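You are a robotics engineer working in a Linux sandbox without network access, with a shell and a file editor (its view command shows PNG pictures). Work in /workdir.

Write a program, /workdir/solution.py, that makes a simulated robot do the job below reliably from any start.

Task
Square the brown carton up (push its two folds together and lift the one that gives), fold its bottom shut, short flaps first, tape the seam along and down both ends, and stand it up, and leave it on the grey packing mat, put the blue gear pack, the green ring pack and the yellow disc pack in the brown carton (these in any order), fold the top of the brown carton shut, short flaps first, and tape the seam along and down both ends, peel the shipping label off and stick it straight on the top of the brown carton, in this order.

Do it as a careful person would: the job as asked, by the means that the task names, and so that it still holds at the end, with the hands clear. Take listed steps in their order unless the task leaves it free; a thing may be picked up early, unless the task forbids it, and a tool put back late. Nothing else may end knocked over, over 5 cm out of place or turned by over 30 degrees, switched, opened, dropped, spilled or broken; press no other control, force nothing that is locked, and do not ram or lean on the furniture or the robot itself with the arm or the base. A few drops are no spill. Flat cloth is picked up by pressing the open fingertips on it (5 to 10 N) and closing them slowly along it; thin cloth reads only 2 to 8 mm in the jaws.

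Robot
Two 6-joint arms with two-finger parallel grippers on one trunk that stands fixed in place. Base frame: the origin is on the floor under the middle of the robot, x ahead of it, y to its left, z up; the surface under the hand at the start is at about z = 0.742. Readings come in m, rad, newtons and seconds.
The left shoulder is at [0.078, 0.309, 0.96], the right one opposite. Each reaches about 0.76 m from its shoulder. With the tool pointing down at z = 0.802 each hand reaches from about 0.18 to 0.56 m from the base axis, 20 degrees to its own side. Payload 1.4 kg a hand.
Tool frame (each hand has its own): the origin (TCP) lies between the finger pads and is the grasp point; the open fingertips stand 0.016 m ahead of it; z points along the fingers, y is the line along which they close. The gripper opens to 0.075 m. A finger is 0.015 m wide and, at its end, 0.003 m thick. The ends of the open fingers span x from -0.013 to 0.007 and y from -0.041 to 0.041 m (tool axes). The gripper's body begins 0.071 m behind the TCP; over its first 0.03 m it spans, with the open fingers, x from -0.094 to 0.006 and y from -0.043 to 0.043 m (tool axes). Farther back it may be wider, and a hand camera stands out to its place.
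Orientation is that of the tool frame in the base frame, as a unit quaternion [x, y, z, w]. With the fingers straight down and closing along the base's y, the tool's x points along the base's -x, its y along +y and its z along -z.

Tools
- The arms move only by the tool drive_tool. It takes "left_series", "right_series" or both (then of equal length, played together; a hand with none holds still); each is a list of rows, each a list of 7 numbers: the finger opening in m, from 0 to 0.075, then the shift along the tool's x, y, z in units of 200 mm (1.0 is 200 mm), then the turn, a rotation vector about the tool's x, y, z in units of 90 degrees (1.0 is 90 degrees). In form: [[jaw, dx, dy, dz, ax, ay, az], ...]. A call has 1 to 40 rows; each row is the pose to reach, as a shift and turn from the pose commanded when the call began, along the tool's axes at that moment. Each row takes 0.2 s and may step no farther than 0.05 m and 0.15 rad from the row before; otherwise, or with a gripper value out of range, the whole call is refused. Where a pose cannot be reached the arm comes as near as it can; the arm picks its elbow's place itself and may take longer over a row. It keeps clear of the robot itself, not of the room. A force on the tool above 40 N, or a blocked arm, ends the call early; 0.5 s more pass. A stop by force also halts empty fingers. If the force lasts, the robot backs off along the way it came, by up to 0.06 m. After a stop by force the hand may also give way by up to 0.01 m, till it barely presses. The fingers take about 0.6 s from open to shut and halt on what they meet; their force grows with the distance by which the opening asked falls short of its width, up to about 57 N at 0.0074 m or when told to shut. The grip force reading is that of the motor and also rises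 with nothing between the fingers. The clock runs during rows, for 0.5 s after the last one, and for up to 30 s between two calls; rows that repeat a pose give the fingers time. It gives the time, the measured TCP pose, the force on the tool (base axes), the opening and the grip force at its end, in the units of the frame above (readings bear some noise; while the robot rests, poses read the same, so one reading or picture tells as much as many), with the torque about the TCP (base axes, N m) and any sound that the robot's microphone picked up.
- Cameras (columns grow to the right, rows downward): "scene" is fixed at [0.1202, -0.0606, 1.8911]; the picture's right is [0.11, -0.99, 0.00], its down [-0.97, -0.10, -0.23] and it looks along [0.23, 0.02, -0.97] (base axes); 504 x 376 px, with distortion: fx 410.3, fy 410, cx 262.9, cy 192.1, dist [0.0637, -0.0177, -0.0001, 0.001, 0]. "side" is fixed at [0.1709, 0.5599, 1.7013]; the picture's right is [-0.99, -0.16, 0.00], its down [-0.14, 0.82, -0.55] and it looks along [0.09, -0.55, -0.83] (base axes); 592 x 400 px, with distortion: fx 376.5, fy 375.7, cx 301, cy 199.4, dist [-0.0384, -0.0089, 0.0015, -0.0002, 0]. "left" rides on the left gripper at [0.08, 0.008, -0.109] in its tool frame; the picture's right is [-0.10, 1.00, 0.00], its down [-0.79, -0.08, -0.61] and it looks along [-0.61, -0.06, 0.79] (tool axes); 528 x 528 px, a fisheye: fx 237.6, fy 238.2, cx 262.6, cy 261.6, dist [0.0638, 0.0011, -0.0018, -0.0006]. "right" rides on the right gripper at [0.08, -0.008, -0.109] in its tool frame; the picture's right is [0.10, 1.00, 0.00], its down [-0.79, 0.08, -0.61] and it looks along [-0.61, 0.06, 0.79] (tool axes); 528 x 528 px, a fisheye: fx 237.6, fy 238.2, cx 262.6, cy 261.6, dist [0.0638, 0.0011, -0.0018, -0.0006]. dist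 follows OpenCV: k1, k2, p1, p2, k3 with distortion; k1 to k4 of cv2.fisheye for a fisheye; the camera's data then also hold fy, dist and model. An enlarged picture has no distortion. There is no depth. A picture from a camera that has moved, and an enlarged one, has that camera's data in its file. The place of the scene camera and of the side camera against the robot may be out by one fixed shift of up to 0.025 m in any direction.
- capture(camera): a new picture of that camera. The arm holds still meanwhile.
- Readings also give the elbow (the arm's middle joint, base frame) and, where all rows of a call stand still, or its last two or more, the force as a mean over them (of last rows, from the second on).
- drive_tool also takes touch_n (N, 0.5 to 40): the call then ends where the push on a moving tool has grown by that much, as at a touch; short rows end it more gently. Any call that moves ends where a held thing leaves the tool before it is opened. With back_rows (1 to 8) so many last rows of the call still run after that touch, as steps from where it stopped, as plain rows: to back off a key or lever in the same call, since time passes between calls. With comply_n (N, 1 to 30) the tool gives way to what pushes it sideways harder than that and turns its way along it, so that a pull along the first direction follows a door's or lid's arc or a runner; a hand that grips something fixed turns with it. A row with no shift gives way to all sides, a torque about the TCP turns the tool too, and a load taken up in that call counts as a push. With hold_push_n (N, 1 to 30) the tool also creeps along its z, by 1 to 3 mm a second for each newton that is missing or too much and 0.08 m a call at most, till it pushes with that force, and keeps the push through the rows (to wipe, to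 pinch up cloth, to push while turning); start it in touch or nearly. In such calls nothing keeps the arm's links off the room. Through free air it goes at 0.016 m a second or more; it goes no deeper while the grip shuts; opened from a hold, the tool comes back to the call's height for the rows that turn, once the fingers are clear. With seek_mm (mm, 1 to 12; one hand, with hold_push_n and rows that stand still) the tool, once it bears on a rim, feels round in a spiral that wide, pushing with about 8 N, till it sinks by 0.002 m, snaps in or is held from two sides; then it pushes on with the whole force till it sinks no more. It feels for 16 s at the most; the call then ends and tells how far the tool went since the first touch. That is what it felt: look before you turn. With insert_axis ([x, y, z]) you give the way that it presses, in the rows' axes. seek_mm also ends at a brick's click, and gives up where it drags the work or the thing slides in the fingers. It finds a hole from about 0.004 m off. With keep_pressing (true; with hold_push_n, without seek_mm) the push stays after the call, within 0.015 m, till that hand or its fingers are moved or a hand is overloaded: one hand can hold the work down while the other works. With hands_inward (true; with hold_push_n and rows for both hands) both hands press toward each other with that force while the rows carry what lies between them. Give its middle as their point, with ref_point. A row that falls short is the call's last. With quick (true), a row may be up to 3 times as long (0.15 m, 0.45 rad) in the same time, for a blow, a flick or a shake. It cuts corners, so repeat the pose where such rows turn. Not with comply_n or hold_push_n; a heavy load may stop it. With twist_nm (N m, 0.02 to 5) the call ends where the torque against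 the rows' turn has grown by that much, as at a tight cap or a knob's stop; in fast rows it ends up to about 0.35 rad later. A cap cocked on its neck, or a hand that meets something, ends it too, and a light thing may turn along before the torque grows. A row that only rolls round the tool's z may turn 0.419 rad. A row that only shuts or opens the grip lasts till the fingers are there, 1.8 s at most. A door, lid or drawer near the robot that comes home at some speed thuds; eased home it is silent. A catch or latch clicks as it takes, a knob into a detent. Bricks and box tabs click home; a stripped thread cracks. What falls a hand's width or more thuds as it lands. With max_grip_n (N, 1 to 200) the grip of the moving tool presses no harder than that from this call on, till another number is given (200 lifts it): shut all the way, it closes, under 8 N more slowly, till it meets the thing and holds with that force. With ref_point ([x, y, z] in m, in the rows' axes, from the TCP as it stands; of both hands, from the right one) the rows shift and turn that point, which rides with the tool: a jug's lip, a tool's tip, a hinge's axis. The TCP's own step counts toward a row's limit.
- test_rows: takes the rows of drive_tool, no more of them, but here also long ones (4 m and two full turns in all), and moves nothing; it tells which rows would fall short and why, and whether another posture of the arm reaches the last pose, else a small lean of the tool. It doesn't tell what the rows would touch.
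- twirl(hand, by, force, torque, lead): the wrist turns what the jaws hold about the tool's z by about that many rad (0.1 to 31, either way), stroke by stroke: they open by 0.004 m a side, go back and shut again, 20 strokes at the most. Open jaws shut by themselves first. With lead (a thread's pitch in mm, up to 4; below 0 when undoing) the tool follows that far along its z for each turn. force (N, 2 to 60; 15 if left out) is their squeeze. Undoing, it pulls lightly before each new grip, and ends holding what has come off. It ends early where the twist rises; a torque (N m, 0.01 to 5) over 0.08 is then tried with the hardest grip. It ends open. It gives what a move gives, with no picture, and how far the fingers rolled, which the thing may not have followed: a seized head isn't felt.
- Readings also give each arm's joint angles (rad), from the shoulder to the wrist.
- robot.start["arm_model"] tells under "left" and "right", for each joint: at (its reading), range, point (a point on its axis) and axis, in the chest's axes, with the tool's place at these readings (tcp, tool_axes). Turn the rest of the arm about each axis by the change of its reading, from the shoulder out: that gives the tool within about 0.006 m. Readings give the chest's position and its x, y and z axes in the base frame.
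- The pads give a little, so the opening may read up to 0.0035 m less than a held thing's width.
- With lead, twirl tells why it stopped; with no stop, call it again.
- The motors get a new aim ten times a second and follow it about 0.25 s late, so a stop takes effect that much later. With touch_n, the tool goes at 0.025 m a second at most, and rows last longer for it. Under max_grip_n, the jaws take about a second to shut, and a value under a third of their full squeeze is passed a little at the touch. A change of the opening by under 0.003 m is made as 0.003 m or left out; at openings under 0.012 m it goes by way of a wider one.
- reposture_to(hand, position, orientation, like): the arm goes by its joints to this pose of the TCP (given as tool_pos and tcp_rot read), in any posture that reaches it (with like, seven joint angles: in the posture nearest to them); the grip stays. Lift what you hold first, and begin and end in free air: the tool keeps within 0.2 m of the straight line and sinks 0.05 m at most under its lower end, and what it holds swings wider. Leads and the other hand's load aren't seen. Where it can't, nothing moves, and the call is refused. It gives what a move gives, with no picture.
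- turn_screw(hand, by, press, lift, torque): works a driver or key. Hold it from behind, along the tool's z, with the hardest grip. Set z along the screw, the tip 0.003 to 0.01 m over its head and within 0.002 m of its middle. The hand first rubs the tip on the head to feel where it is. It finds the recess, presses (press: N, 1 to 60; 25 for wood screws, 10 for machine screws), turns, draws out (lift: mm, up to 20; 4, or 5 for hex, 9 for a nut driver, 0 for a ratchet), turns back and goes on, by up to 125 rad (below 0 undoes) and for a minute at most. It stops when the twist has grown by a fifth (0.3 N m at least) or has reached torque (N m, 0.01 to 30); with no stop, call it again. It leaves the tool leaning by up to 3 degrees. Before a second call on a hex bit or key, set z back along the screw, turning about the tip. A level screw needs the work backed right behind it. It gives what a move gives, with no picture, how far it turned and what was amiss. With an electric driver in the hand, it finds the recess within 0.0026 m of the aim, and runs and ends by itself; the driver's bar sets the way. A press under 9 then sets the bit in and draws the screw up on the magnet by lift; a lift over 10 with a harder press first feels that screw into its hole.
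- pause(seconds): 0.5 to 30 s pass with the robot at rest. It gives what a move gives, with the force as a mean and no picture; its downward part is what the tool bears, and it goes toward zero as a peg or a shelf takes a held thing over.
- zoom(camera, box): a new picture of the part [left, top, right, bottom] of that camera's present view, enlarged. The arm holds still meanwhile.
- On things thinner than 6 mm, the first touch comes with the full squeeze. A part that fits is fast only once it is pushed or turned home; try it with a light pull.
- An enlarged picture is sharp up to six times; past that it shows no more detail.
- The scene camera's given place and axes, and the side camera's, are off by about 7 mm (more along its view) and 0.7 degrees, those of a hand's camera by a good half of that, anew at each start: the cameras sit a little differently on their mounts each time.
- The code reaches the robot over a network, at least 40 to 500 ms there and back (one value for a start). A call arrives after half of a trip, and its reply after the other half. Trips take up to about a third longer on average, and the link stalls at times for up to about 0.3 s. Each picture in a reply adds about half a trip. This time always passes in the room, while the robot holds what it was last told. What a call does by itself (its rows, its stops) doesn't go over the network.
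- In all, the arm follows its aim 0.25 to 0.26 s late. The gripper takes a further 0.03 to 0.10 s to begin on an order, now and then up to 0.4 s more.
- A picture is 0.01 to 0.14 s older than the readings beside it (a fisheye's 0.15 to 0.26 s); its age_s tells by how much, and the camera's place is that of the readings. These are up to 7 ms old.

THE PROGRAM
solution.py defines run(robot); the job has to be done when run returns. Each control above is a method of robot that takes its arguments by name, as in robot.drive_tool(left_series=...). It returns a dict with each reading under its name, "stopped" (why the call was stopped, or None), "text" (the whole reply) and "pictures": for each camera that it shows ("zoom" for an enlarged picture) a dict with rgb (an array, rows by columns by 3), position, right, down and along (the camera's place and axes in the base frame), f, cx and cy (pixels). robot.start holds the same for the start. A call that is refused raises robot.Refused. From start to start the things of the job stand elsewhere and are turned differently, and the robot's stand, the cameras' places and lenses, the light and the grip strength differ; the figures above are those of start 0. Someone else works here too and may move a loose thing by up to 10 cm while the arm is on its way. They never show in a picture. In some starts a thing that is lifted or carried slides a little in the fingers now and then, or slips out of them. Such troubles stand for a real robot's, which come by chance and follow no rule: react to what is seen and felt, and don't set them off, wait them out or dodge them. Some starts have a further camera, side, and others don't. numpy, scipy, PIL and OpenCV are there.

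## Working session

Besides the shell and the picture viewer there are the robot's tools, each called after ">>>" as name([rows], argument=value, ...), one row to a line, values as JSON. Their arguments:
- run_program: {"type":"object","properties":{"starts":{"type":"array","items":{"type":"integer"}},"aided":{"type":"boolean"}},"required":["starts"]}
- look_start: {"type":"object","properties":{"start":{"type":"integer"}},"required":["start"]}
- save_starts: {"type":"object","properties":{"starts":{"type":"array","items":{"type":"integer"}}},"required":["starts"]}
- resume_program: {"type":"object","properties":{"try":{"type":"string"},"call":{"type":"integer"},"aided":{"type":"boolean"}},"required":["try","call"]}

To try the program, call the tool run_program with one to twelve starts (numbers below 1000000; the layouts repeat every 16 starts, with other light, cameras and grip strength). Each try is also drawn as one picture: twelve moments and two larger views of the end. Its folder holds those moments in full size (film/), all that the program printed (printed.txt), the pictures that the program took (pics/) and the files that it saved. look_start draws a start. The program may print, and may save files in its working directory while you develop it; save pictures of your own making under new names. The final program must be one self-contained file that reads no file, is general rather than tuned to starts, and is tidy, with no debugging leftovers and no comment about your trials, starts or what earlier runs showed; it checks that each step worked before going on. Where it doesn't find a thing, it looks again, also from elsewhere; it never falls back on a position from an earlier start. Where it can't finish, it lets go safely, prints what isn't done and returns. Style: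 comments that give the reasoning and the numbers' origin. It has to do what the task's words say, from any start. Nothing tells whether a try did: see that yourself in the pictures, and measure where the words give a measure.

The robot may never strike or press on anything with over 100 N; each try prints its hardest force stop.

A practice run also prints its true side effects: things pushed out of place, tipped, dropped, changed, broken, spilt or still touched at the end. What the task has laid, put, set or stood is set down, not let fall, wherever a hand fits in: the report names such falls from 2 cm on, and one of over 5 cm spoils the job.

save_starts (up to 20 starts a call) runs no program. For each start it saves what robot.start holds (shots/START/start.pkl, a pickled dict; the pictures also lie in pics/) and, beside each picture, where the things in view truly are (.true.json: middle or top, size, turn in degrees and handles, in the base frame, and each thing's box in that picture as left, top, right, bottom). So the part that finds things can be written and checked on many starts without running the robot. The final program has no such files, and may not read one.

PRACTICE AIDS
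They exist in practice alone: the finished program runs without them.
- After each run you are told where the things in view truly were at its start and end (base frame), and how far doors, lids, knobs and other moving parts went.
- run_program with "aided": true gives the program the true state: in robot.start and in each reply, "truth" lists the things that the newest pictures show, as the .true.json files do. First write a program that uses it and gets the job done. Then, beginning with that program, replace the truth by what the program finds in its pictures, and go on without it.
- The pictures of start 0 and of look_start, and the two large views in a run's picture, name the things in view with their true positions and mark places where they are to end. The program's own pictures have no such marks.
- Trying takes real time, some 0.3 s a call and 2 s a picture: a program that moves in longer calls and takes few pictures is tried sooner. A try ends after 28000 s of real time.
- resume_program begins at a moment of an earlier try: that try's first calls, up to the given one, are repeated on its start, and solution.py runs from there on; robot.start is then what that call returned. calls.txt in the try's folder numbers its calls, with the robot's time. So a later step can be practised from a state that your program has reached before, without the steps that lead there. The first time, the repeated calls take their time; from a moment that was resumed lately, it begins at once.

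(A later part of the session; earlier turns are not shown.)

```bash
cd /workdir && cat prog/p6_flaps.py prog/p7_tape.py
```

```text
# ---------------------------------------------------------------------------------------------------------
# Folding the flaps. A crease springs back to about 0.54 of the largest angle to which it was folded.
# ---------------------------------------------------------------------------------------------------------
# The four edges of the shut fingers: the corner of the tip where each begins, and its direction from there.
FINGER_CORNERS = np.array([(x, y, TIP[2]) for x in (0.005, -0.008) for y in (-0.003, 0.003)])
FINGER_EDGES = np.array([(x, y, -1) for x in (0.03, -0.85) for y in (-0.47, 0.47)])


class Fold:
    """The plan to fold a short flap. An edge of the shut right fingers, which slants up toward the carton's middle, is
    laid across the flap's free edge and pressed down; later the fingertip comes to lie on the flap's face. The flap
    goes right down into the carton, so that it comes to rest level."""
    END, TORQUE = 163, 0.27     # degrees; N m, measured, and alike at all angles

    def __init__(self, rig, carton, flap):
        self.rig, self.arm, self.carton, self.flap = rig, rig.right, carton, flap
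        self.angles = angles = np.linspace(min(carton.angle(flap), 80), self.END, 13)
        crease, overhang = carton.crease(flap), 0.018
        rims = turn(X, -angles) @ (0, -THICK / 2, FLAP)

        def make(along, aside, roll, slant):
            R = turn(Y, aside) @ turn(Z, roll) @ DOWN
            edges = (FINGER_EDGES @ np.swapaxes(R, 1, 2))[..., 1:]
            lowest, rise = heading(edges).argmin(1), slant - heading(edges).min(1)
            extent = norm(edges)[np.arange(len(R)), lowest]
            leads = np.minimum(slant[:, None], 90 - angles)     # of the line from the fingertip to the flap's edge
            tips = rims + along[:, None, None] * X - overhang * turn(X, leads)[..., 1]
            way = crease @ holding(tips, (turn(X, rise) @ R)[:, None], FINGER_CORNERS[lowest, None])
            levers = (FLAP - overhang * (leads < slant[:, None])) * sind(np.maximum(angles + leads, 28))
            pushes = -(axes(crease) @ turn(X, leads))[..., 2] * (self.TORQUE / levers)[..., None]
            good = (extent > 0.65) & (heading(edges).max(1) + rise < 269 - self.END) & (lowest >= 2)
            return (only(good, np.concatenate([shifted(way[:, :1], 0.025 * Z), way], 1)), pushes,
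                    FINGER_CORNERS[lowest] + FINGER_EDGES[lowest] * (0.6 * overhang / extent)[:, None])

        checks = {k + 1: {"touched": carton.posed(**{flap: angles[max(k, 0)]}).boxes()} for k in (-1, 0, 3, 6, 9, 12)}
        self.way, self.pushes, self.point = rig.plan(
            self.arm, f"fold the {flap} flap", make, [(-0.04, 0, 0.04), (-25, 0, 25), (60, 90, 120), (24, 30, 45)], checks,
            gap=0, but=["carton"], beside=FAR_AWAY, tip=0.045)

    def spheres(self):
        """Where the arm goes, but for what dips into the carton."""
        spheres = np.vstack(self.arm.spheres(self.arm.joints(self.way[1::3])[0], 0))
        return spheres[spheres[:, 2] > place(self.carton.crease(self.flap))[2]]

    def run(self):
        rig, arm, reached = self.rig, self.arm, self.angles[0]
        arm.point = self.point
        rig.travel(arm, self.way[0], 0)
        check_carton(rig, arm, self.carton)
        rig.settle(arm, shifted(self.way[1], 0.004 * Z), 0.002, step=0.01)
        for k in rig.follow(arm, self.way[1:], self.pushes, 0.006):
            reached = self.angles[k]
        watch(rig, *rig.arms)  #dev
        rest = 0.54 * reached
        back = list(self.way[1:][(self.angles > rest - 20) & (self.angles <= reached)][::-1])
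        rig.move({arm: back + [shifted(back[-1], 0.025 * Z)]}, {arm: np.zeros((len(back) + 1, 3))}, step=0.012)
        self.carton.form = self.carton.posed(**{self.flap: rest}).form
        if reached < self.angles[-2]:
            raise Mishap(f"the {self.flap} flap is caught")


class Pinch:
    """The plan to pinch a flap and to lead it through some states of the carton. A push on a flap would slide or
    tip the light carton; the pinch turns it while the hand bears straight down."""
    OPENING = 0.03

    def __init__(self, rig, arm, flap, states, beside=FAR_AWAY, enough=0.1, spots=((-1, 1), (0.03, 0.09, 0.1))):
        """`spots` are the ranges for the end from which the hand comes, and for how near to that end it takes hold."""
        self.rig, self.arm, self.carton = rig, arm, states[0]
        frames = np.array([state.crease(flap) @ pose(0 * Z, turn(X, -state.angle(flap))) for state in states])

        def make(end, along, height, tilt, side, lead):
            grips = pose(np.c_[np.sign(end) * along, 0 * along, height], attitude(180 * (end > 0), tilt, 180 * (side > 0)))
            held = frames @ grips[:, None]
            held[:, 0, :3, :3] = turn(frames[0, :3, 0], -lead) @ axes(held[:, 0])    # the jaws may begin ahead of the flap
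            clear = held @ pose(-Z * 0.055)
            return [np.concatenate([clear[:, :1], held, clear[:, -1:]], 1)]

        checks = {0: {"touched": states[0].boxes()}, len(states) + 1: {"touched": states[-1].boxes()}}
        for k, state in enumerate(states):
            others = [box for part, box in enumerate(state.boxes()) if part != 3 + FORM.index(flap)]
            checks[k + 1] = {"touched": others, "gap": self.OPENING * (state in (states[0], states[-1]))}
        self.way, = rig.plan(arm, f"pinch the {flap} flap", make,
                             [*spots, (0.04, 0.055, 0.064), (0, 55, 110), (-1, 1), (0, 0, 20)],
                             dict(sorted(checks.items())), enough, gap=self.OPENING, but=["carton"], tip=0, beside=beside)

    def spheres(self):
        return np.vstack(self.arm.spheres(self.arm.joints(self.way)[0], self.OPENING))

    def take(self):
        rig, arm = self.rig, self.arm
        arm.point = 0 * Z
        rig.travel(arm, self.way[0], self.OPENING)
        check_carton(rig, arm, self.carton)
        pinch(rig, arm, self.way)

    def lead(self, push, way=None, **options):
        way = self.way[2:-1] if way is None else way
        self.rig.move({self.arm: way}, {self.arm: np.tile(push, (len(way), 1))}, least=3, **options)

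    def let_go(self):
        rig, arm = self.rig, self.arm
        rig.move({arm: arm.aim}, {arm: 0 * Z}, least=2)
        rig.set_jaw(arm, self.OPENING)
        rig.move({arm: self.way[-1]}, step=0.015)


def fold_long_flap(rig, carton, flap):
    """At about 75 degrees the lower finger comes to lie on the end wall."""
    angles = carton.angle(flap), *np.linspace(max(carton.angle(flap), 0), 74, 5)[1:], 41
    states = [carton.posed(**{flap: angle}) for angle in angles]
    grip = first_of(lambda option: Pinch(rig, option[1], flap, states, enough=option[0]),
                    list(itertools.product((0.4, 0.05), rig.arms)))
    rig.park(rig.other(grip.arm))
    grip.take()
    # The soft wrist trails by some 5 degrees under the crease's torque.
    grip.lead(-6 * Z, [*grip.way[2:-2], blend(*grip.way[-4:-2], 1.35)], step=0.008, rest=2)
    watch(rig, grip.arm)  #dev
    grip.lead(-3 * Z, grip.way[-2:-1], step=0.012)
    grip.let_go()
    carton.form = states[-1].form


def drag_carton(rig, carton, goal, mass):
    """Draws the standing carton, with so much mass in it, along by a long flap, turning it by 45 degrees at most."""
    by = np.clip(wrap(heading(goal[:3, 0]) - carton.yaw), -45, 45)

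    def plan(option):
        share, flap, arm = option
        feet = blend(carton.foot, flat_pose(*place(goal)[:2], carton.yaw + by, MAT_Z), np.linspace(0, share, 3)[:, None])
        states = [carton.posed(foot @ inverse(carton.foot) @ carton.pose) for foot in feet]
        return Pinch(rig, arm, flap, states), states[-1]

    grip, end = first_of(plan, list(itertools.product((1, 0.5), ("front", "back"), rig.arms)))
    rig.park(rig.other(grip.arm))
    grip.take()
    grip.lead(FRICTION * 9.81 * mass * unit(place(end.pose) - place(carton.pose)), step=0.008, rest=3)
    grip.let_go()
    carton.pose = end.pose


def true_up(rig, carton):
    """The squared carton rests some 6 degrees askew, so that a short flap would catch on a long wall. The left hand
    holds the front flap, and the right one swings the right wall round by its flap, a little past square."""
    shear, end = carton.angle("shear"), 90 + (90 - carton.angle("shear")) / 2
    swung_round = carton.posed(shifted(carton.pose, carton.pose[:3, 0] * WIDTH / 2 * (cosd(end) - cosd(shear))), shear=end)
    lever = Pinch(rig, rig.right, "right", [carton, swung_round], spots=[(-1, -0.5), (-0.052, -0.045, -0.03)])
    hold = Pinch(rig, rig.left, "front", [carton, carton], lever.spheres(), spots=[(-1, 1), (0, 0.04, 0.06)])
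    rig.park(rig.right)
    hold.take()
    lever.take()
    lever.lead(0 * Z, step=0.004, rest=4)
    watch(rig, *rig.arms, level=1)  #dev
    lever.let_go()
    hold.let_go()
    carton.pose, carton.form = blend(carton.pose, swung_round.pose, 0.6), carton.posed(shear=90).form


def back_left_wall(rig, carton, fold):
    """The left fingertip stands against the left wall, about across from where the folding one will end. A little
    to the front of that, it works against the carton's wish to shear back."""
    arm, wall = rig.left, carton.crease("left")
    inward = wall[:3, 1]

    def make(along, depth, azimuth, tilt, roll):
        R = attitude(carton.yaw + azimuth, tilt, roll)
        points = leading(R, inward)
        touch = holding(carry(wall, np.c_[along, 0 * along - THICK / 2, -depth]), R, points)
        return np.stack([shifted(touch, -0.025 * inward), touch], 1), points

    middle = carry(inverse(wall), carry(fold.way[-1], fold.point))[0]
    way, arm.point = rig.plan(arm, "back the carton", make,
                              [middle + vec(0.006, 0.014, 0.022), (0.035, 0.045, 0.06), (-50, 0, 50), (45, 65, 90), (-180, 180)],
                              {0: {}, 1: {}}, gap=0, touched=carton.boxes(), but=["carton"], beside=fold.spheres())
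    rig.travel(arm, way[0], 0)
    check_carton(rig, arm, carton)
    rig.settle(arm, way[1], step=0.008)
    return way[0]


def fold_short_flap(rig, carton, flap, light):
    """The left hand can't reach down into the carton, so the right one folds both short flaps. These take an outward
    push in the end, from which a light carton would tip. For the left flap a fingertip backs it; for the right one
    the left hand pinches the front flap, leans it out of the way and bears down on it."""
    fold = Fold(rig, carton, flap)
    if not light:
        rig.park(rig.left)
        return fold.run()
    rig.park(rig.right)
    if flap == "left":
        clear = back_left_wall(rig, carton, fold)
        fold.run()
        return rig.move({rig.left: clear})
    grip = Pinch(rig, rig.left, "front", [carton, carton.posed(front=-5)], fold.spheres())
    grip.take()
    grip.lead(-5 * Z, rest=1)
    fold.run()
    grip.let_go()


# ---------------------------------------------------------------------------------------------------------
# The tape gun. It is drawn from right to left, with the right hand pointing forward and its camera on the side
# of the roll. The wrist can't take the gun that way as it lies at first, so it is turned on the table before.
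# ---------------------------------------------------------------------------------------------------------
HANDLE_WIDTH, HANDLE_OPENING, ROLLER_RADIUS = 0.022, 0.06, 0.012
WORKING_GRIP = holding(vec(-0.045, HANDLE[1], -0.018), attitude(0, 10, 180))        # in the gun's frame


def carrying_grip(tilt):
    return holding(vec(-0.06, HANDLE[1], -0.018), attitude(0, tilt))


def can_take_gun(rig, gun):
    grip = gun.pose @ WORKING_GRIP
    return rig.freedom(rig.right, np.array([grip, hovering(grip)]), HANDLE_OPENING, but=["gun"], beside=FAR_AWAY).min() > 0.4


def move_gun(rig, gun, home, to_home):
    """Carries the gun home, or to a place near its home at which the working grip can be taken."""
    arm = rig.right

    def make(x, y, yaw, tilt):
        goals = flat_pose(home[0, 3] + x, home[1, 3] + y, heading(home[:3, 0]) + yaw, gun.rest_z)
        grips = carrying_grip(tilt)
        way = np.stack([gun.pose @ grips, goals @ grips, goals @ (grips if to_home else WORKING_GRIP)], 1)
        # The gun itself has to lie clear of the rest, with its roll on the table and off the mat.
        rolls = carry(inverse(rig.mat), carry(goals, ROLL))
        gap = np.min([box_gaps(carry_spheres(goals, gun.spheres), box).min(1) for box in rig.obstacles(["gun", "table"])], 0)
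        good = to_home | (gap > 0.03) & (rolls[:, 0] > -0.15) & (rolls[:, 1] < -MAT_HALF[1] - 0.06)
        return only(good, np.concatenate([way, hovering(way)], 1)), goals

    ranges = [(-0.15, -0.02, 0.02), (-0.04, 0, 0.06), (15, 40, 80)]
    ranges = [(-0.012, 0, 0.012), (-0.012, 0, 0.012), (-8, 0, 8)] if to_home else ranges
    way, goal = rig.plan(arm, "move the gun", make, ranges + [(0, 20, 45)], dict.fromkeys(range(6), {}),
                         gap=HANDLE_OPENING, but=["gun"], beside=FAR_AWAY)
    pick_up(rig, arm, gun, way[0], HANDLE_OPENING, HANDLE_WIDTH)
    rig.move({arm: hovering(goal, 0.035) @ inverse(arm.load)}, step=0.015)
    set_down(rig, arm, goal, HANDLE_OPENING)


class Taping:
    """The plan to lay one strip: up the right wall, along the seam and down the left wall. Places are those of the
    roller's axis, along the carton and up from its top. The gun's pitch is 0 with its handle level and ahead of
    the roller; the normals are the angles of the taped surface, from 0 at the right wall to 180 at the left one."""
    TAIL = 0.056

    def __init__(self, rig, carton, light):
        self.rig, self.carton, self.arm, self.light = rig, carton, rig.right, light
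        self.top = carton.pose @ pose(Z * (LONG_CREASE + THICK / 2))
        self.lead = np.zeros(3)     # by how much the aim leads the roller
        wall, on = LENGTH / 2 + THICK + ROLLER_RADIUS, ROLLER_RADIUS
        # Stretches of rows: along, up, the shares of the three pitches (first wall, top, last wall), normal, push.
        # The tape takes from 4 N on. The soft arm would shoot off a corner with that, so these are passed lightly.
        self.stretches = {
            "near": [(wall + 0.02, -self.TAIL, 1, 0, 0, 0, 0)],
            "wall": [(wall, up, 1, 0, 0, 0, 6.5) for up in (-self.TAIL, -0.04, -0.022, -0.009)],
            "corner": [(wall, -0.007, 1, 0, 0, 0, 0.5), (wall - 0.003, on, 0.9, 0.1, 0, 45, 0),
                       (0.102, on + 0.002, 0.8, 0.2, 0, 90, 0)],
            "first": [(a, on, 1 - u, u, 0, 90, 7.5) for a, u in ((0.1, 0.2), (0.085, 0.4), (0.065, 0.65), (0.045, 0.85))],
            "seam": [(a, on, 0, 1, 0, 90, 7) for a in np.linspace(0.02, -0.08, 5)] + [(-0.1, on, 0, 1, 0, 90, 5.5)],
            "off": [(-0.106, on, 0, 1, 0, 90, 0.5), (-wall - 0.016, on, 0, 0.8, 0.2, 90, 0),
                    (-wall - 0.016, 0, 0, 0.3, 0.7, 135, 0), (-wall - 0.012, -0.011, 0, 0, 1, 180, 0)],
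            "far": [(-wall, up, 0, 0, 1, 180, 5) for up in np.linspace(-0.011, -self.TAIL, 4)],
            "lift": [(-wall, -self.TAIL, 0, 0, 1, 180, 0), (-wall - 0.006, -self.TAIL - 0.006, 0, 0, 1, 180, 0)],
            # The roll keeps the blade from reaching the tape here. Drawn out by 0.095 m, the tape parts at the tail.
            "part": [(-wall - out, up - self.TAIL, 0, u, 1 - u, 180, 0) for out, up, u in (
                (0.04, 0, 0.2), (0.07, 0.015, 0.6), (0.09, 0.035, 1), (0.1, 0.06, 1), (0.1, 0.09, 1))]}
        # The flatter the gun stands at the last wall, the better; steeper, it leaves the left arm more room.
        options = list(itertools.product((0.3, 0.05), (-4, 2, 6, 10, 14), [True])) + [(0.05, -4, False)] * (not light)
        self.keys, self.pitches, self.hold, self.far_hold = first_of(self.plan, options)

    def tools(self, rows, pitches):
        rows = np.array(rows, float)
        R = turn(Y, pitches @ rows[:, 2:5].T) @ turn(X, 90)
        return self.top @ holding(np.c_[rows[:, 0], 0 * rows[:, 0], rows[:, 1]], R, ROLLER) @ inverse(self.arm.load)

    def plan(self, option):
        """The gun's way, and the left hand's two holds beside it."""
        (enough, far, held), rig, shut = option, self.rig, self.carton.posed(front=90, back=90).boxes()
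        rows = [self.stretches[name][-1] for name in ("near", "corner", "first", "seam", "off", "far", "part")]
        front, back = self.carton.angle("front"), self.carton.angle("back")
        over_edges = axes(self.top) @ (0, FLAP / 2 * (sind(front) - sind(back)), FLAP * cosd(min(front, back, 45)) + 0.02)

        def make_draw(*pitches):
            return self.tools(rows, np.transpose(pitches)), np.transpose(pitches)

        def make_hold(along, azimuth, tilt):
            # The open fingers press a long flap each, near the left end.
            R = attitude(azimuth, tilt)
            way = self.top @ holding(np.outer(along, X), R, leading(R, -Z) * (1, 0, 1))
            return np.stack([shifted(way, over_edges), way], 1), leading(R, -Z) * (1, 0, 1)

        def make_far_hold(along, across, azimuth, tilt, roll):
            # The hand reaches over the right one and presses on the top, so that the carton stands the roller.
            R = attitude(azimuth, tilt, roll)
            way = self.top @ holding(np.c_[along, across, 0 * along], R, leading(R, -Z))
            return np.stack([hovering(way, 0.03), way], 1), leading(R, -Z)

        keys, pitches = rig.plan(self.arm, "draw the tape", make_draw, [(88, 100, 108), (50, 62, 75), far + vec(-4, 0, 3)],
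                                 dict.fromkeys(range(7), {}), enough, but=["carton"], beside=FAR_AWAY, touched=shut)
        beside = self.arm.spheres(self.arm.joints(keys)[0])
        # The robot keeps the links apart by their commands, and that of the pressing left arm lies lower.
        beside[4:, HAND_SPHERES:ARM_SPHERES, 2] += 0.02 if self.light else 0.012
        far_hold = held and rig.plan(
            rig.left, "hold the carton", make_far_hold, [(-0.1, -0.04), (-0.066, 0.066), (-40, 50), (30, 75), (-70, 70)],
            {0: {}, 1: {}}, enough, gap=0, but=["carton"], beside=np.vstack(beside[4:6]), touched=shut[:4])
        hold = rig.plan(rig.left, "hold the flaps", make_hold, [(-0.09, -0.06, -0.04), (-20, 0, 35), (20, 35, 56)],
                        {0: {"gap": OPEN}, 1: {"gap": 0.022, "beside": np.vstack(beside[:3])}}, enough,
                        but=["carton"], beside=beside[0], touched=shut)
        return keys, pitches, hold, far_hold

    def reach(self, row, tolerance=None, harder=0):
        """Draws the roller to a row, if need be again till it is within the tolerance. The arm is so soft that its
        push on the surface can be set outright, while along that the lag has to be worked off."""
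        rig, arm, T = self.rig, self.arm, self.tools([row], self.pitches)[0]
        arm.point = carry(arm.load, ROLLER)
        normal = axes(self.top) @ turn(Y, -row[5]) @ X
        along = np.eye(3) - np.outer(normal, normal) * (row[6] > 0)
        for _ in range(4 if tolerance else 1):
            rig.move({arm: shifted(T, along @ self.lead)}, {arm: -(row[6] + harder) * normal}, step=0.008, least=2, rest=1)
            miss = along @ (carry(T, arm.point) - arm.where())
            self.lead = np.clip(along @ self.lead + 0.6 * miss, -0.03, 0.03)
            taped(rig, self, '%.1f' % (row[6] + harder), T)  #dev
            if norm(miss) < (tolerance or 0):
                break
        if norm(miss) > 0.045 and not rig.hears("snap"):
            raise Mishap("the gun is caught")

    def roll(self, name, tolerance=0.012):
        """Goes through a stretch. Tape that takes is heard coming off the roll; if it isn't, the roller goes over
        the stretch again, harder. Tells whether it took."""
        rows = self.stretches[name]
        for harder in (0, 2):
            self.rig.heard = []
            for row in rows:
                self.reach(row, tolerance * (row is rows[-1] or row is rows[0] and harder > 0), harder)
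            if rows[-1][6] < 4 or self.rig.hears("rip"):
                return True
            note('   no rip', name)  #dev
        return False

    def begin(self):
        rig, carton, (left, right), (hold, point) = self.rig, self.carton, self.rig.arms, self.hold
        left.point = point
        rig.travel(right, self.keys[0])
        rig.travel(left, hold[0], OPEN)
        check_carton(rig, left, carton)
        # Near their edges the flaps take less force. The hand leans toward the roller, lest that tip the carton.
        rig.move({left: hovering(hold[1], 0.01)}, {left: left.bearable(-11 * Z)}, step=0.008)
        rig.set_jaw(left, 0.022)
        rig.move({left: hold[1]}, {left: left.bearable(2.5 * self.top[:3, 0] - 15 * Z)}, least=4, rest=2)
        carton.form = carton.posed(front=50, back=50).form      # as they would spring back
        watch(rig, left, level=1)  #dev
        see_held(rig, right)
        self.roll("near", 0.004)
        if not self.roll("wall"):
            raise Mishap("the tape doesn't take")
        self.roll("corner", 0.004)
        self.roll("first")
        rig.move({left: [hold[1], hovering(hold[1], 0.015), hovering(hold[1], 0.02) @ pose(-0.03 * Z)]},
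                 {left: np.zeros((3, 3))}, least=2)
        carton.form = carton.posed(front=90, back=90).form
        rig.park(left)

    def finish(self):
        rig, left = self.rig, self.rig.left
        self.roll("seam", 0.007)
        self.roll("off", 0.005)
        see_held(rig, self.arm)
        if self.far_hold:
            hold, left.point = self.far_hold
            rig.travel(left, hold[0], 0)
            rig.move({left: hold[1]}, step=0.01)
            rig.move({left: hold[1]}, {left: left.bearable(-(11 if self.light else 5) * Z)}, least=3, rest=1)
        self.roll("far", 0.008)

    def part(self):
        rig, left = self.rig, self.rig.left
        self.roll("lift")
        if self.far_hold:
            rig.move({left: self.far_hold[0][::-1]}, {left: np.zeros((2, 3))}, least=2)
            rig.park(left)
        for row in self.stretches["part"]:
            self.reach(row)
            if rig.hears("snap"):
                break


def tape_lies(rig, carton):
    """Whether the strip shows all along the seam and on both end walls. It is 0.048 m wide, and more orange than the
    card beside it."""
    top, across = carton.pose @ pose(Z * (LONG_CREASE + THICK / 2)), np.arange(-0.064, 0.065, 0.004)
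    for arm in rig.arms:
        outward = MIRROR[arm.name] * X
        track = np.vstack([np.outer((0.1, 0.07, 0.04, 0.01), outward),
                           outward * (LENGTH / 2 + THICK) - np.outer((0.012, 0.022, 0.032), Z)])
        points = carry(top, track[:, None] + np.outer(across, Y))
        view = look_from(rig, arm, np.vstack(points), (0.2, 0.3), (30, 55), facing=axes(top) @ outward)
        tints = view.tint(view.sample(view.log, view.project(points))).sum(-1)
        contrast = np.median(tints[:, np.abs(across) < 0.014], 1) - np.median(tints[:, np.abs(across) > 0.038], 1)
        strip_seen(rig, carton, view, contrast, unit(place(view.frame) - points[5, 16]) @ axes(top))  #dev
        if contrast[:4].min() < 0.2:
            return False
    return True
```

```bash
cd /workdir && cat prog/p2_drive.py; grep -h "^== " runs/104_start16/log.txt runs/104_start22/log.txt runs/104_start20/log.txt | cut -c1-100; ls runs/104_start16 | head -50
```

```text
# ---------------------------------------------------------------------------------------------------------
# Driving the arms
# ---------------------------------------------------------------------------------------------------------
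FAR_AWAY = np.array([[9.0, 0, 0, 0]])       # stands for the other arm where that will have made room
SOFTNESS = 110                              # N/m; a little less than the least stiffness measured at the tool


def only(good, ways):
    """Puts the ways that aren't good out of reach, so that no plan takes them."""
    return shifted(ways, ~good[:, None, None] * Z * 9)


class Rig:
    """Both arms and the room round them."""

    def __init__(self, robot):
        self.robot = robot
        self.left, self.right = self.arms = Arm("left"), Arm("right")
        self.heard, self.mat, self.rng = [], None, np.random.default_rng(0)
        self.things = []                        # those that rest on the table and have been found
        # The robot's own crossbar and mast, measured in pictures; the rest is added as it is seen.
        self.boxes = {"crossbar": (pose((0.025, 0, 0.828)), vec(0.14, 0.43, 0.034)),
                      "mast": (pose((-0.06, 0, 1.2)), vec(0.045, 0.045, 0.4)),
                      "table": (pose((0.7, 0, MAT_Z - 0.1)), vec(0.6, 1.2, 0.1))}
        self.read(robot.start)
        self.lose_step(self.arms)

    def other(self, arm):
        return self.right if arm is self.left else self.left

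    def read(self, reply):
        for arm in self.arms:
            if arm.name + "_tool_pos" in reply:
                arm.reading = pose(reply[arm.name + "_tool_pos"],
                                   Rotation.from_quat(reply[arm.name + "_tcp_rot"]).as_matrix())
                arm.q = solve(arm.name, arm.reading)[0]     # finer than the rounded joint readings
                arm.gap, arm.force = reply[arm.name + "_finger_gap"], vec(*reply[arm.name + "_ft_force"])
        self.heard += [line for line in reply.get("text", "").splitlines() if line.startswith("heard")]
        return reply

    def hears(self, sound):
        return any(sound in line for line in self.heard)

    def lose_step(self, arms):
        """After a stop the robot commands about the pose where the hand stands."""
        for arm in arms:
            arm.push, arm.lean, arm.in_step = np.zeros(3), np.zeros(6), False
            arm.command, arm.aim = arm.reading, arm.pose

    def regain_step(self, arm):
        """Rows are relative to the last command; naming a pose outright makes that known exactly again."""
        T = arm.reading
        try:
            self.read(self.robot.reposture_to(hand=arm.name, position=place(T).tolist(),
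                                              orientation=Rotation.from_matrix(axes(T)).as_quat().tolist()))
        except self.robot.Refused:
            return
        arm.command, arm.aim, arm.in_step = T, arm.pose, True

    def move(self, ways, pushes=None, step=0.03, rest=0, least=1, **options):
        """Leads each arm of `ways` through its true poses, with equally many for both. `pushes` are the forces
        that the tools exert there (or, given once, at the end). A row covers `step` at most, each stretch has
        `least` rows or more, and `rest` more rows stand still at the end."""
        ways = {arm: list(np.reshape(way, (-1, 4, 4))) for arm, way in ways.items()}
        count = max(map(len, ways.values()))
        forces, commands = {}, {arm: [] for arm in ways}
        for arm in ways:
            push = np.asarray((pushes or {}).get(arm, arm.push), float)
            forces[arm] = push if push.ndim == 2 else np.linspace(arm.push, push, count + 1)[1:]
        for i in range(count):
            twists = [twist_between(arm.aim, way[i]) for arm, way in ways.items()]
            rows = max(least, *(math.ceil(max(norm(t[:3]) / step, norm(t[3:]) / 0.12) - 1e-6) for t in twists))
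            for arm, way in ways.items():
                before = arm.joints(arm.aim)[0]
                for share in np.arange(1, rows + 1) / rows:
                    q = arm.joints(blend(arm.aim, way[i], share))[0]
                    commands[arm].append(arm.command_for(q, arm.push + (forces[arm][i] - arm.push) * share, before))
                    before = q
                arm.aim, arm.push = way[i], forces[arm][i]
        self.send(commands, rest, options)

    def send(self, commands, rest, options):
        """Cuts the commands into rows that the robot takes (0.05 m, 0.15 rad, 40 a call) and plays them."""
        rows = {arm: [arm.command] for arm in commands}
        for poses in zip(*commands.values()):
            twists = [twist_between(rows[arm][-1], T) for arm, T in zip(commands, poses)]
            count = max(1, *(math.ceil(max(norm(t[:3]) / 0.048, norm(t[3:]) / 0.145)) for t in twists))
            for arm, twist in zip(commands, twists):
                rows[arm] += [nudged(rows[arm][-1], twist * k / count) for k in range(1, count + 1)]
        rows = {arm: poses[1:] + poses[-1:] * rest for arm, poses in rows.items()}
        for first in range(0, max(map(len, rows.values())), 40):
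            series = {}
            for arm, poses in rows.items():
                steps = inverse(arm.command) @ np.array(poses[first:first + 40])
                series[arm.name + "_series"] = np.c_[np.full(len(steps), arm.jaw), place(steps) / 0.2,
                                                     to_rotvec(axes(steps)) / (math.pi / 2)].tolist()
                arm.command = poses[first:first + 40][-1]
            try:
                reply = self.read(self.robot.drive_tool(**series, **options))
            except self.robot.Refused as refusal:
                self.lose_step(rows)
                raise Mishap(f"a move was refused ({refusal})")
            if reply["stopped"] or "out of reach" in reply["text"]:
                self.lose_step(rows if "out of reach" in reply["text"] else self.arms)
                raise Mishap(f"a move was cut short ({reply['stopped'] or 'out of reach'})")

    def follow(self, arm, way, pushes, tolerance):
        """Leads a pressing tool through a way, and yields the number of each pose that it has reached. The pushes
        are the least that it takes: where the tool falls behind, it pushes harder that way, and keeps that up till
        it has caught up. It ends early where even 16 N leave it far behind."""
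        more = np.zeros(3)
        for k, (T, push) in enumerate(zip(way, pushes)):
            for _ in range(7):
                self.move({arm: T}, {arm: arm.bearable(push + more, 16)}, step=0.007, least=2)
                lag, ahead = arm.lag(), max(-arm.lag() @ unit(push), 0)
                more = (arm.push - push + lag * min(1.5 * SOFTNESS, 2.5 / norm(lag))) * (ahead < 1.5 * tolerance)
                more -= min(more @ unit(push), 0) * unit(push)
                behind = norm(lag + ahead * unit(push))
                if behind < tolerance:
                    break
            traced(self, [arm, self.other(arm)], k)  #dev
            if behind > 3.5 * tolerance:
                return
            yield k

    def shift(self, arm, by, push=None, **options):
        self.move({arm: shifted(arm.aim, by)}, None if push is None else {arm: push}, **options)

    def set_jaw(self, arm, opening, **options):
        arm.jaw = opening
        self.move({arm: arm.aim}, rest=3, **options)

    def obstacles(self, but=()):
        """The boxes to keep clear of, without those of the things and fixtures named in `but`."""
        return ([box for name, box in self.boxes.items() if name not in but]
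                + [box for thing in self.things if thing.name not in but for box in thing.boxes()])

    def freedom(self, arm, tools, gap=None, touched=(), but=(), beside=None, tip=0.02):
        """How well the arm can take each of a stack of tool poses: 1 is amply, under 0 not at all. Ample are
        0.2 rad from a joint's limit, 0.04 m from the other arm (which may be given as the spheres `beside`), and
        0.02 m from the room, less toward the fingertips. Their last `tip` and the load may touch the table
        and the boxes `touched`."""
        q, room = arm.joints(tools)
        free, able = room / 0.2, room > 0
        spheres = arm.spheres(q[able], gap)
        behind = ((carry(tools[able], TIP)[:, None] - spheres[..., :3]) * tools[able][:, None, :3, 2]).sum(-1)
        behind[:, HAND_SPHERES:] = 1
        ample = np.clip(0.2 * behind, 0.005, 0.02)
        shares = [box_gaps(spheres, box) / ample for box in self.obstacles([*but, "table"])]
        behind[:, ARM_SPHERES:] = -1
        shares += [np.where(behind < tip, 1, box_gaps(spheres, box) / ample)
                   for box in [*touched, self.boxes["table"]]]
        apart = sphere_gap(spheres, self.other(arm).body() if beside is None else beside)
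        free[able] = np.min([free[able], np.min(shares, (0, 2)), (apart - 0.01) / 0.03, own_gap(spheres) / 0.015], 0)
        return np.minimum(free, 1)

    def plan(self, arm, what, make, ranges, checks, enough=0.1, **scene):
        """Searches for a good way to do something. `make` turns columns of values from the `ranges` (least, best,
        most; without a best one, all are as good) into a stack of ways, each a few tool poses, and further stacks.
        `checks` names the poses to check, with those arguments of `freedom` in which they differ from `scene`.
        Gives the best way and what belongs to it, if its freedom is `enough`."""
        low, best, high = np.transpose([r if len(r) == 3 else (r[0], np.mean(r), r[1]) for r in ranges])
        wished = np.array([len(r) == 3 for r in ranges])
        shares = self.rng.uniform(-1, 1, (600, len(best))) * np.linspace(0, 1, 600)[:, None] ** (0.4 * wished)

        def merit():
            return np.where(free > 0, np.sqrt(np.abs(free)), 2 * free) - (shares ** 2 * wished).sum(1) / 8

        for spread in (0.3, 0.25, 0.2, 0.15, 0.1, 0.1, 0.05):
            values = best + shares * np.where(shares < 0, best - low, high - best)
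            made = make(*values.T)
            ways = made[0][:, list(checks)]
            q, room = arm.joints(ways)
            steps = twist_between(ways[:, :-1], ways[:, 1:])
            jumps = np.abs(np.diff(q, axis=1)).max(-1) - 6 * norm(steps[..., :3]) - 1.5 * norm(steps[..., 3:])
            free = np.minimum(np.minimum(room.min(1), 0.5 - jumps.max(1, initial=0)) / 0.2, 1)
            # Reach is quick to check and bounds the merit, so only promising ways are checked against the room.
            checked = np.zeros(len(ways), bool)
            while checked.sum() < 240 and not checked[np.argsort(-merit())[:8]].all():
                some = np.argsort(np.where(checked, np.inf, -merit()))[:40]
                checked[some] = True
                for k, special in enumerate(checks.values()):
                    free[some] = np.minimum(free[some], self.freedom(arm, ways[some, k], **{**scene, **special}))
            top = np.argsort(np.where(checked, -merit(), np.inf))[:8]
            if free[top[0]] > (0.9 if spread > 0.2 else 0.5) and merit()[top[0]] > 0.75 - (0.3 - spread) * 4:
                break
            more = shares[self.rng.choice(top, 200)] + self.rng.normal(0, spread, (200, len(best)))
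            shares = np.vstack([shares[top], np.clip(more, -1, 1)])
        explain(self, arm, what, ways[top[0]], free[top[0]], values[top[0]], checks, scene)  #dev
        if free[top[0]] < enough:
            raise Mishap(f"the {arm.name} hand has no room to {what}")
        return [column[top[0]] for column in made]

    def park(self, arm, jaw=None):
        """Out to its own side, clear of the other arm's work."""
        s = MIRROR[arm.name]
        self.travel(arm, pose((0.27, -s * 0.47, 1.03), attitude(-s * 30, 15)), jaw)

    def travel(self, arm, goal, jaw=None, but=(), margin=0.02):
        """Takes the hand to a pose by a free way. `but` names what it need not keep clear of."""
        if not arm.in_step:
            self.regain_step(arm)
        q, room = arm.joints(goal)
        if room < 0:
            raise Mishap(f"the {arm.name} hand can't reach a pose")
        arm.idle, other = False, self.other(arm)
        if other.idle and sphere_gap(arm.spheres(np.linspace(arm.joints(arm.aim)[0], q, 8)), other.body()).min() < 0.03:
            self.park(other)
        jaw = arm.jaw if jaw is None else jaw
        arm.jaw = max(arm.jaw, jaw)     # planned with the wider of the two openings
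        path = plan_path(arm, q, self.obstacles(but), other.body(), margin)
        arm.jaw, way = jaw, []
        for a, b in zip(path, path[1:]):
            way += list(arm.tool(np.linspace(a, b, int(np.abs(b - a).max() / 0.1) + 2)[1:]))
        self.move({arm: way}, {arm: np.zeros(3)}, step=0.04, rest=1)

    def settle(self, arm, T, tolerance=0.001, **options):
        """Goes to a pose in free air and works off what the joints' friction leaves over."""
        self.move({arm: T}, rest=1, **options)
        for _ in range(3):
            miss = carry(T, arm.point) - arm.where()
            if np.abs(miss).max() < tolerance:
                break
            self.shift(arm, 0.7 * miss, rest=1)


== find the things at call 27, t 42, real 77
== make room at call 27, t 42, real 77
== slide the flat carton into reach at call 64, t 104, real 167
== square the carton up at call 86, t 152, real 240
== stand it on its top at call 100, t 193, real 295
== fold the left bottom flap at call 167, t 301, real 466
== fold the right bottom flap at call 234, t 393, real 631
== fold the back bottom flap at call 248, t 421, real 674
== fold the front bottom flap at call 262, t 451, real 719
== tape the bottom at call 348, t 633, real 1014
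== lay the gun aside at call 348, t 633, real 1014
== find the things at call 27, t 43, real 84
== make room at call 27, t 43, real 84
== slide the flat carton into reach at call 62, t 108, real 182
== square the carton up at call 83, t 152, real 250
== stand it on its top at call 97, t 198, real 310
== fold the left bottom flap at call 166, t 296, real 467
== fold the right bottom flap at call 221, t 380, real 612
== fold the back bottom flap at call 235, t 408, real 652
== fold the front bottom flap at call 249, t 439, real 697
== tape the bottom at call 336, t 624, real 1010
== lay the gun aside at call 336, t 624, real 1010
== find the things at call 27, t 39, real 73
== make room at call 44, t 74, real 124
== slide the flat carton into reach at call 78, t 139, real 211
== square the carton up at call 100, t 185, real 277
== stand it on its top at call 114, t 228, real 332
== fold the left bottom flap at call 365, t 607, real 887
== fold the right bottom flap at call 429, t 698, real 1043
== fold the back bottom flap at call 443, t 726, real 1085
== fold the front bottom flap at call 457, t 754, real 1125
== tape the bottom at call 564, t 955, real 1453
== lay the gun aside at call 564, t 955, real 1453
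calls.txt
check_103.pkl
check_107.pkl
check_125.pkl
check_131.pkl
check_170.pkl
check_183.pkl
check_188.pkl
check_237.pkl
check_251.pkl
check_277.pkl
check_29.pkl
check_35.pkl
check_351.pkl
check_356.pkl
check_46.pkl
check_51.pkl
check_67.pkl
check_68.pkl
check_90.pkl
film
film.png
log.txt
look_100.pkl
look_122.pkl
look_167.pkl
look_180.pkl
look_234.pkl
look_248.pkl
look_262.pkl
look_265.pkl
look_267.pkl
look_27.pkl
look_273.pkl
look_282.pkl
look_313.pkl
look_333.pkl
look_344.pkl
look_44.pkl
look_64.pkl
look_86.pkl
pics
pin_76.pkl
pin_79.pkl
printed.txt
solution.py
state_100.pkl
state_167.pkl
state_234.pkl
state_248.pkl
```

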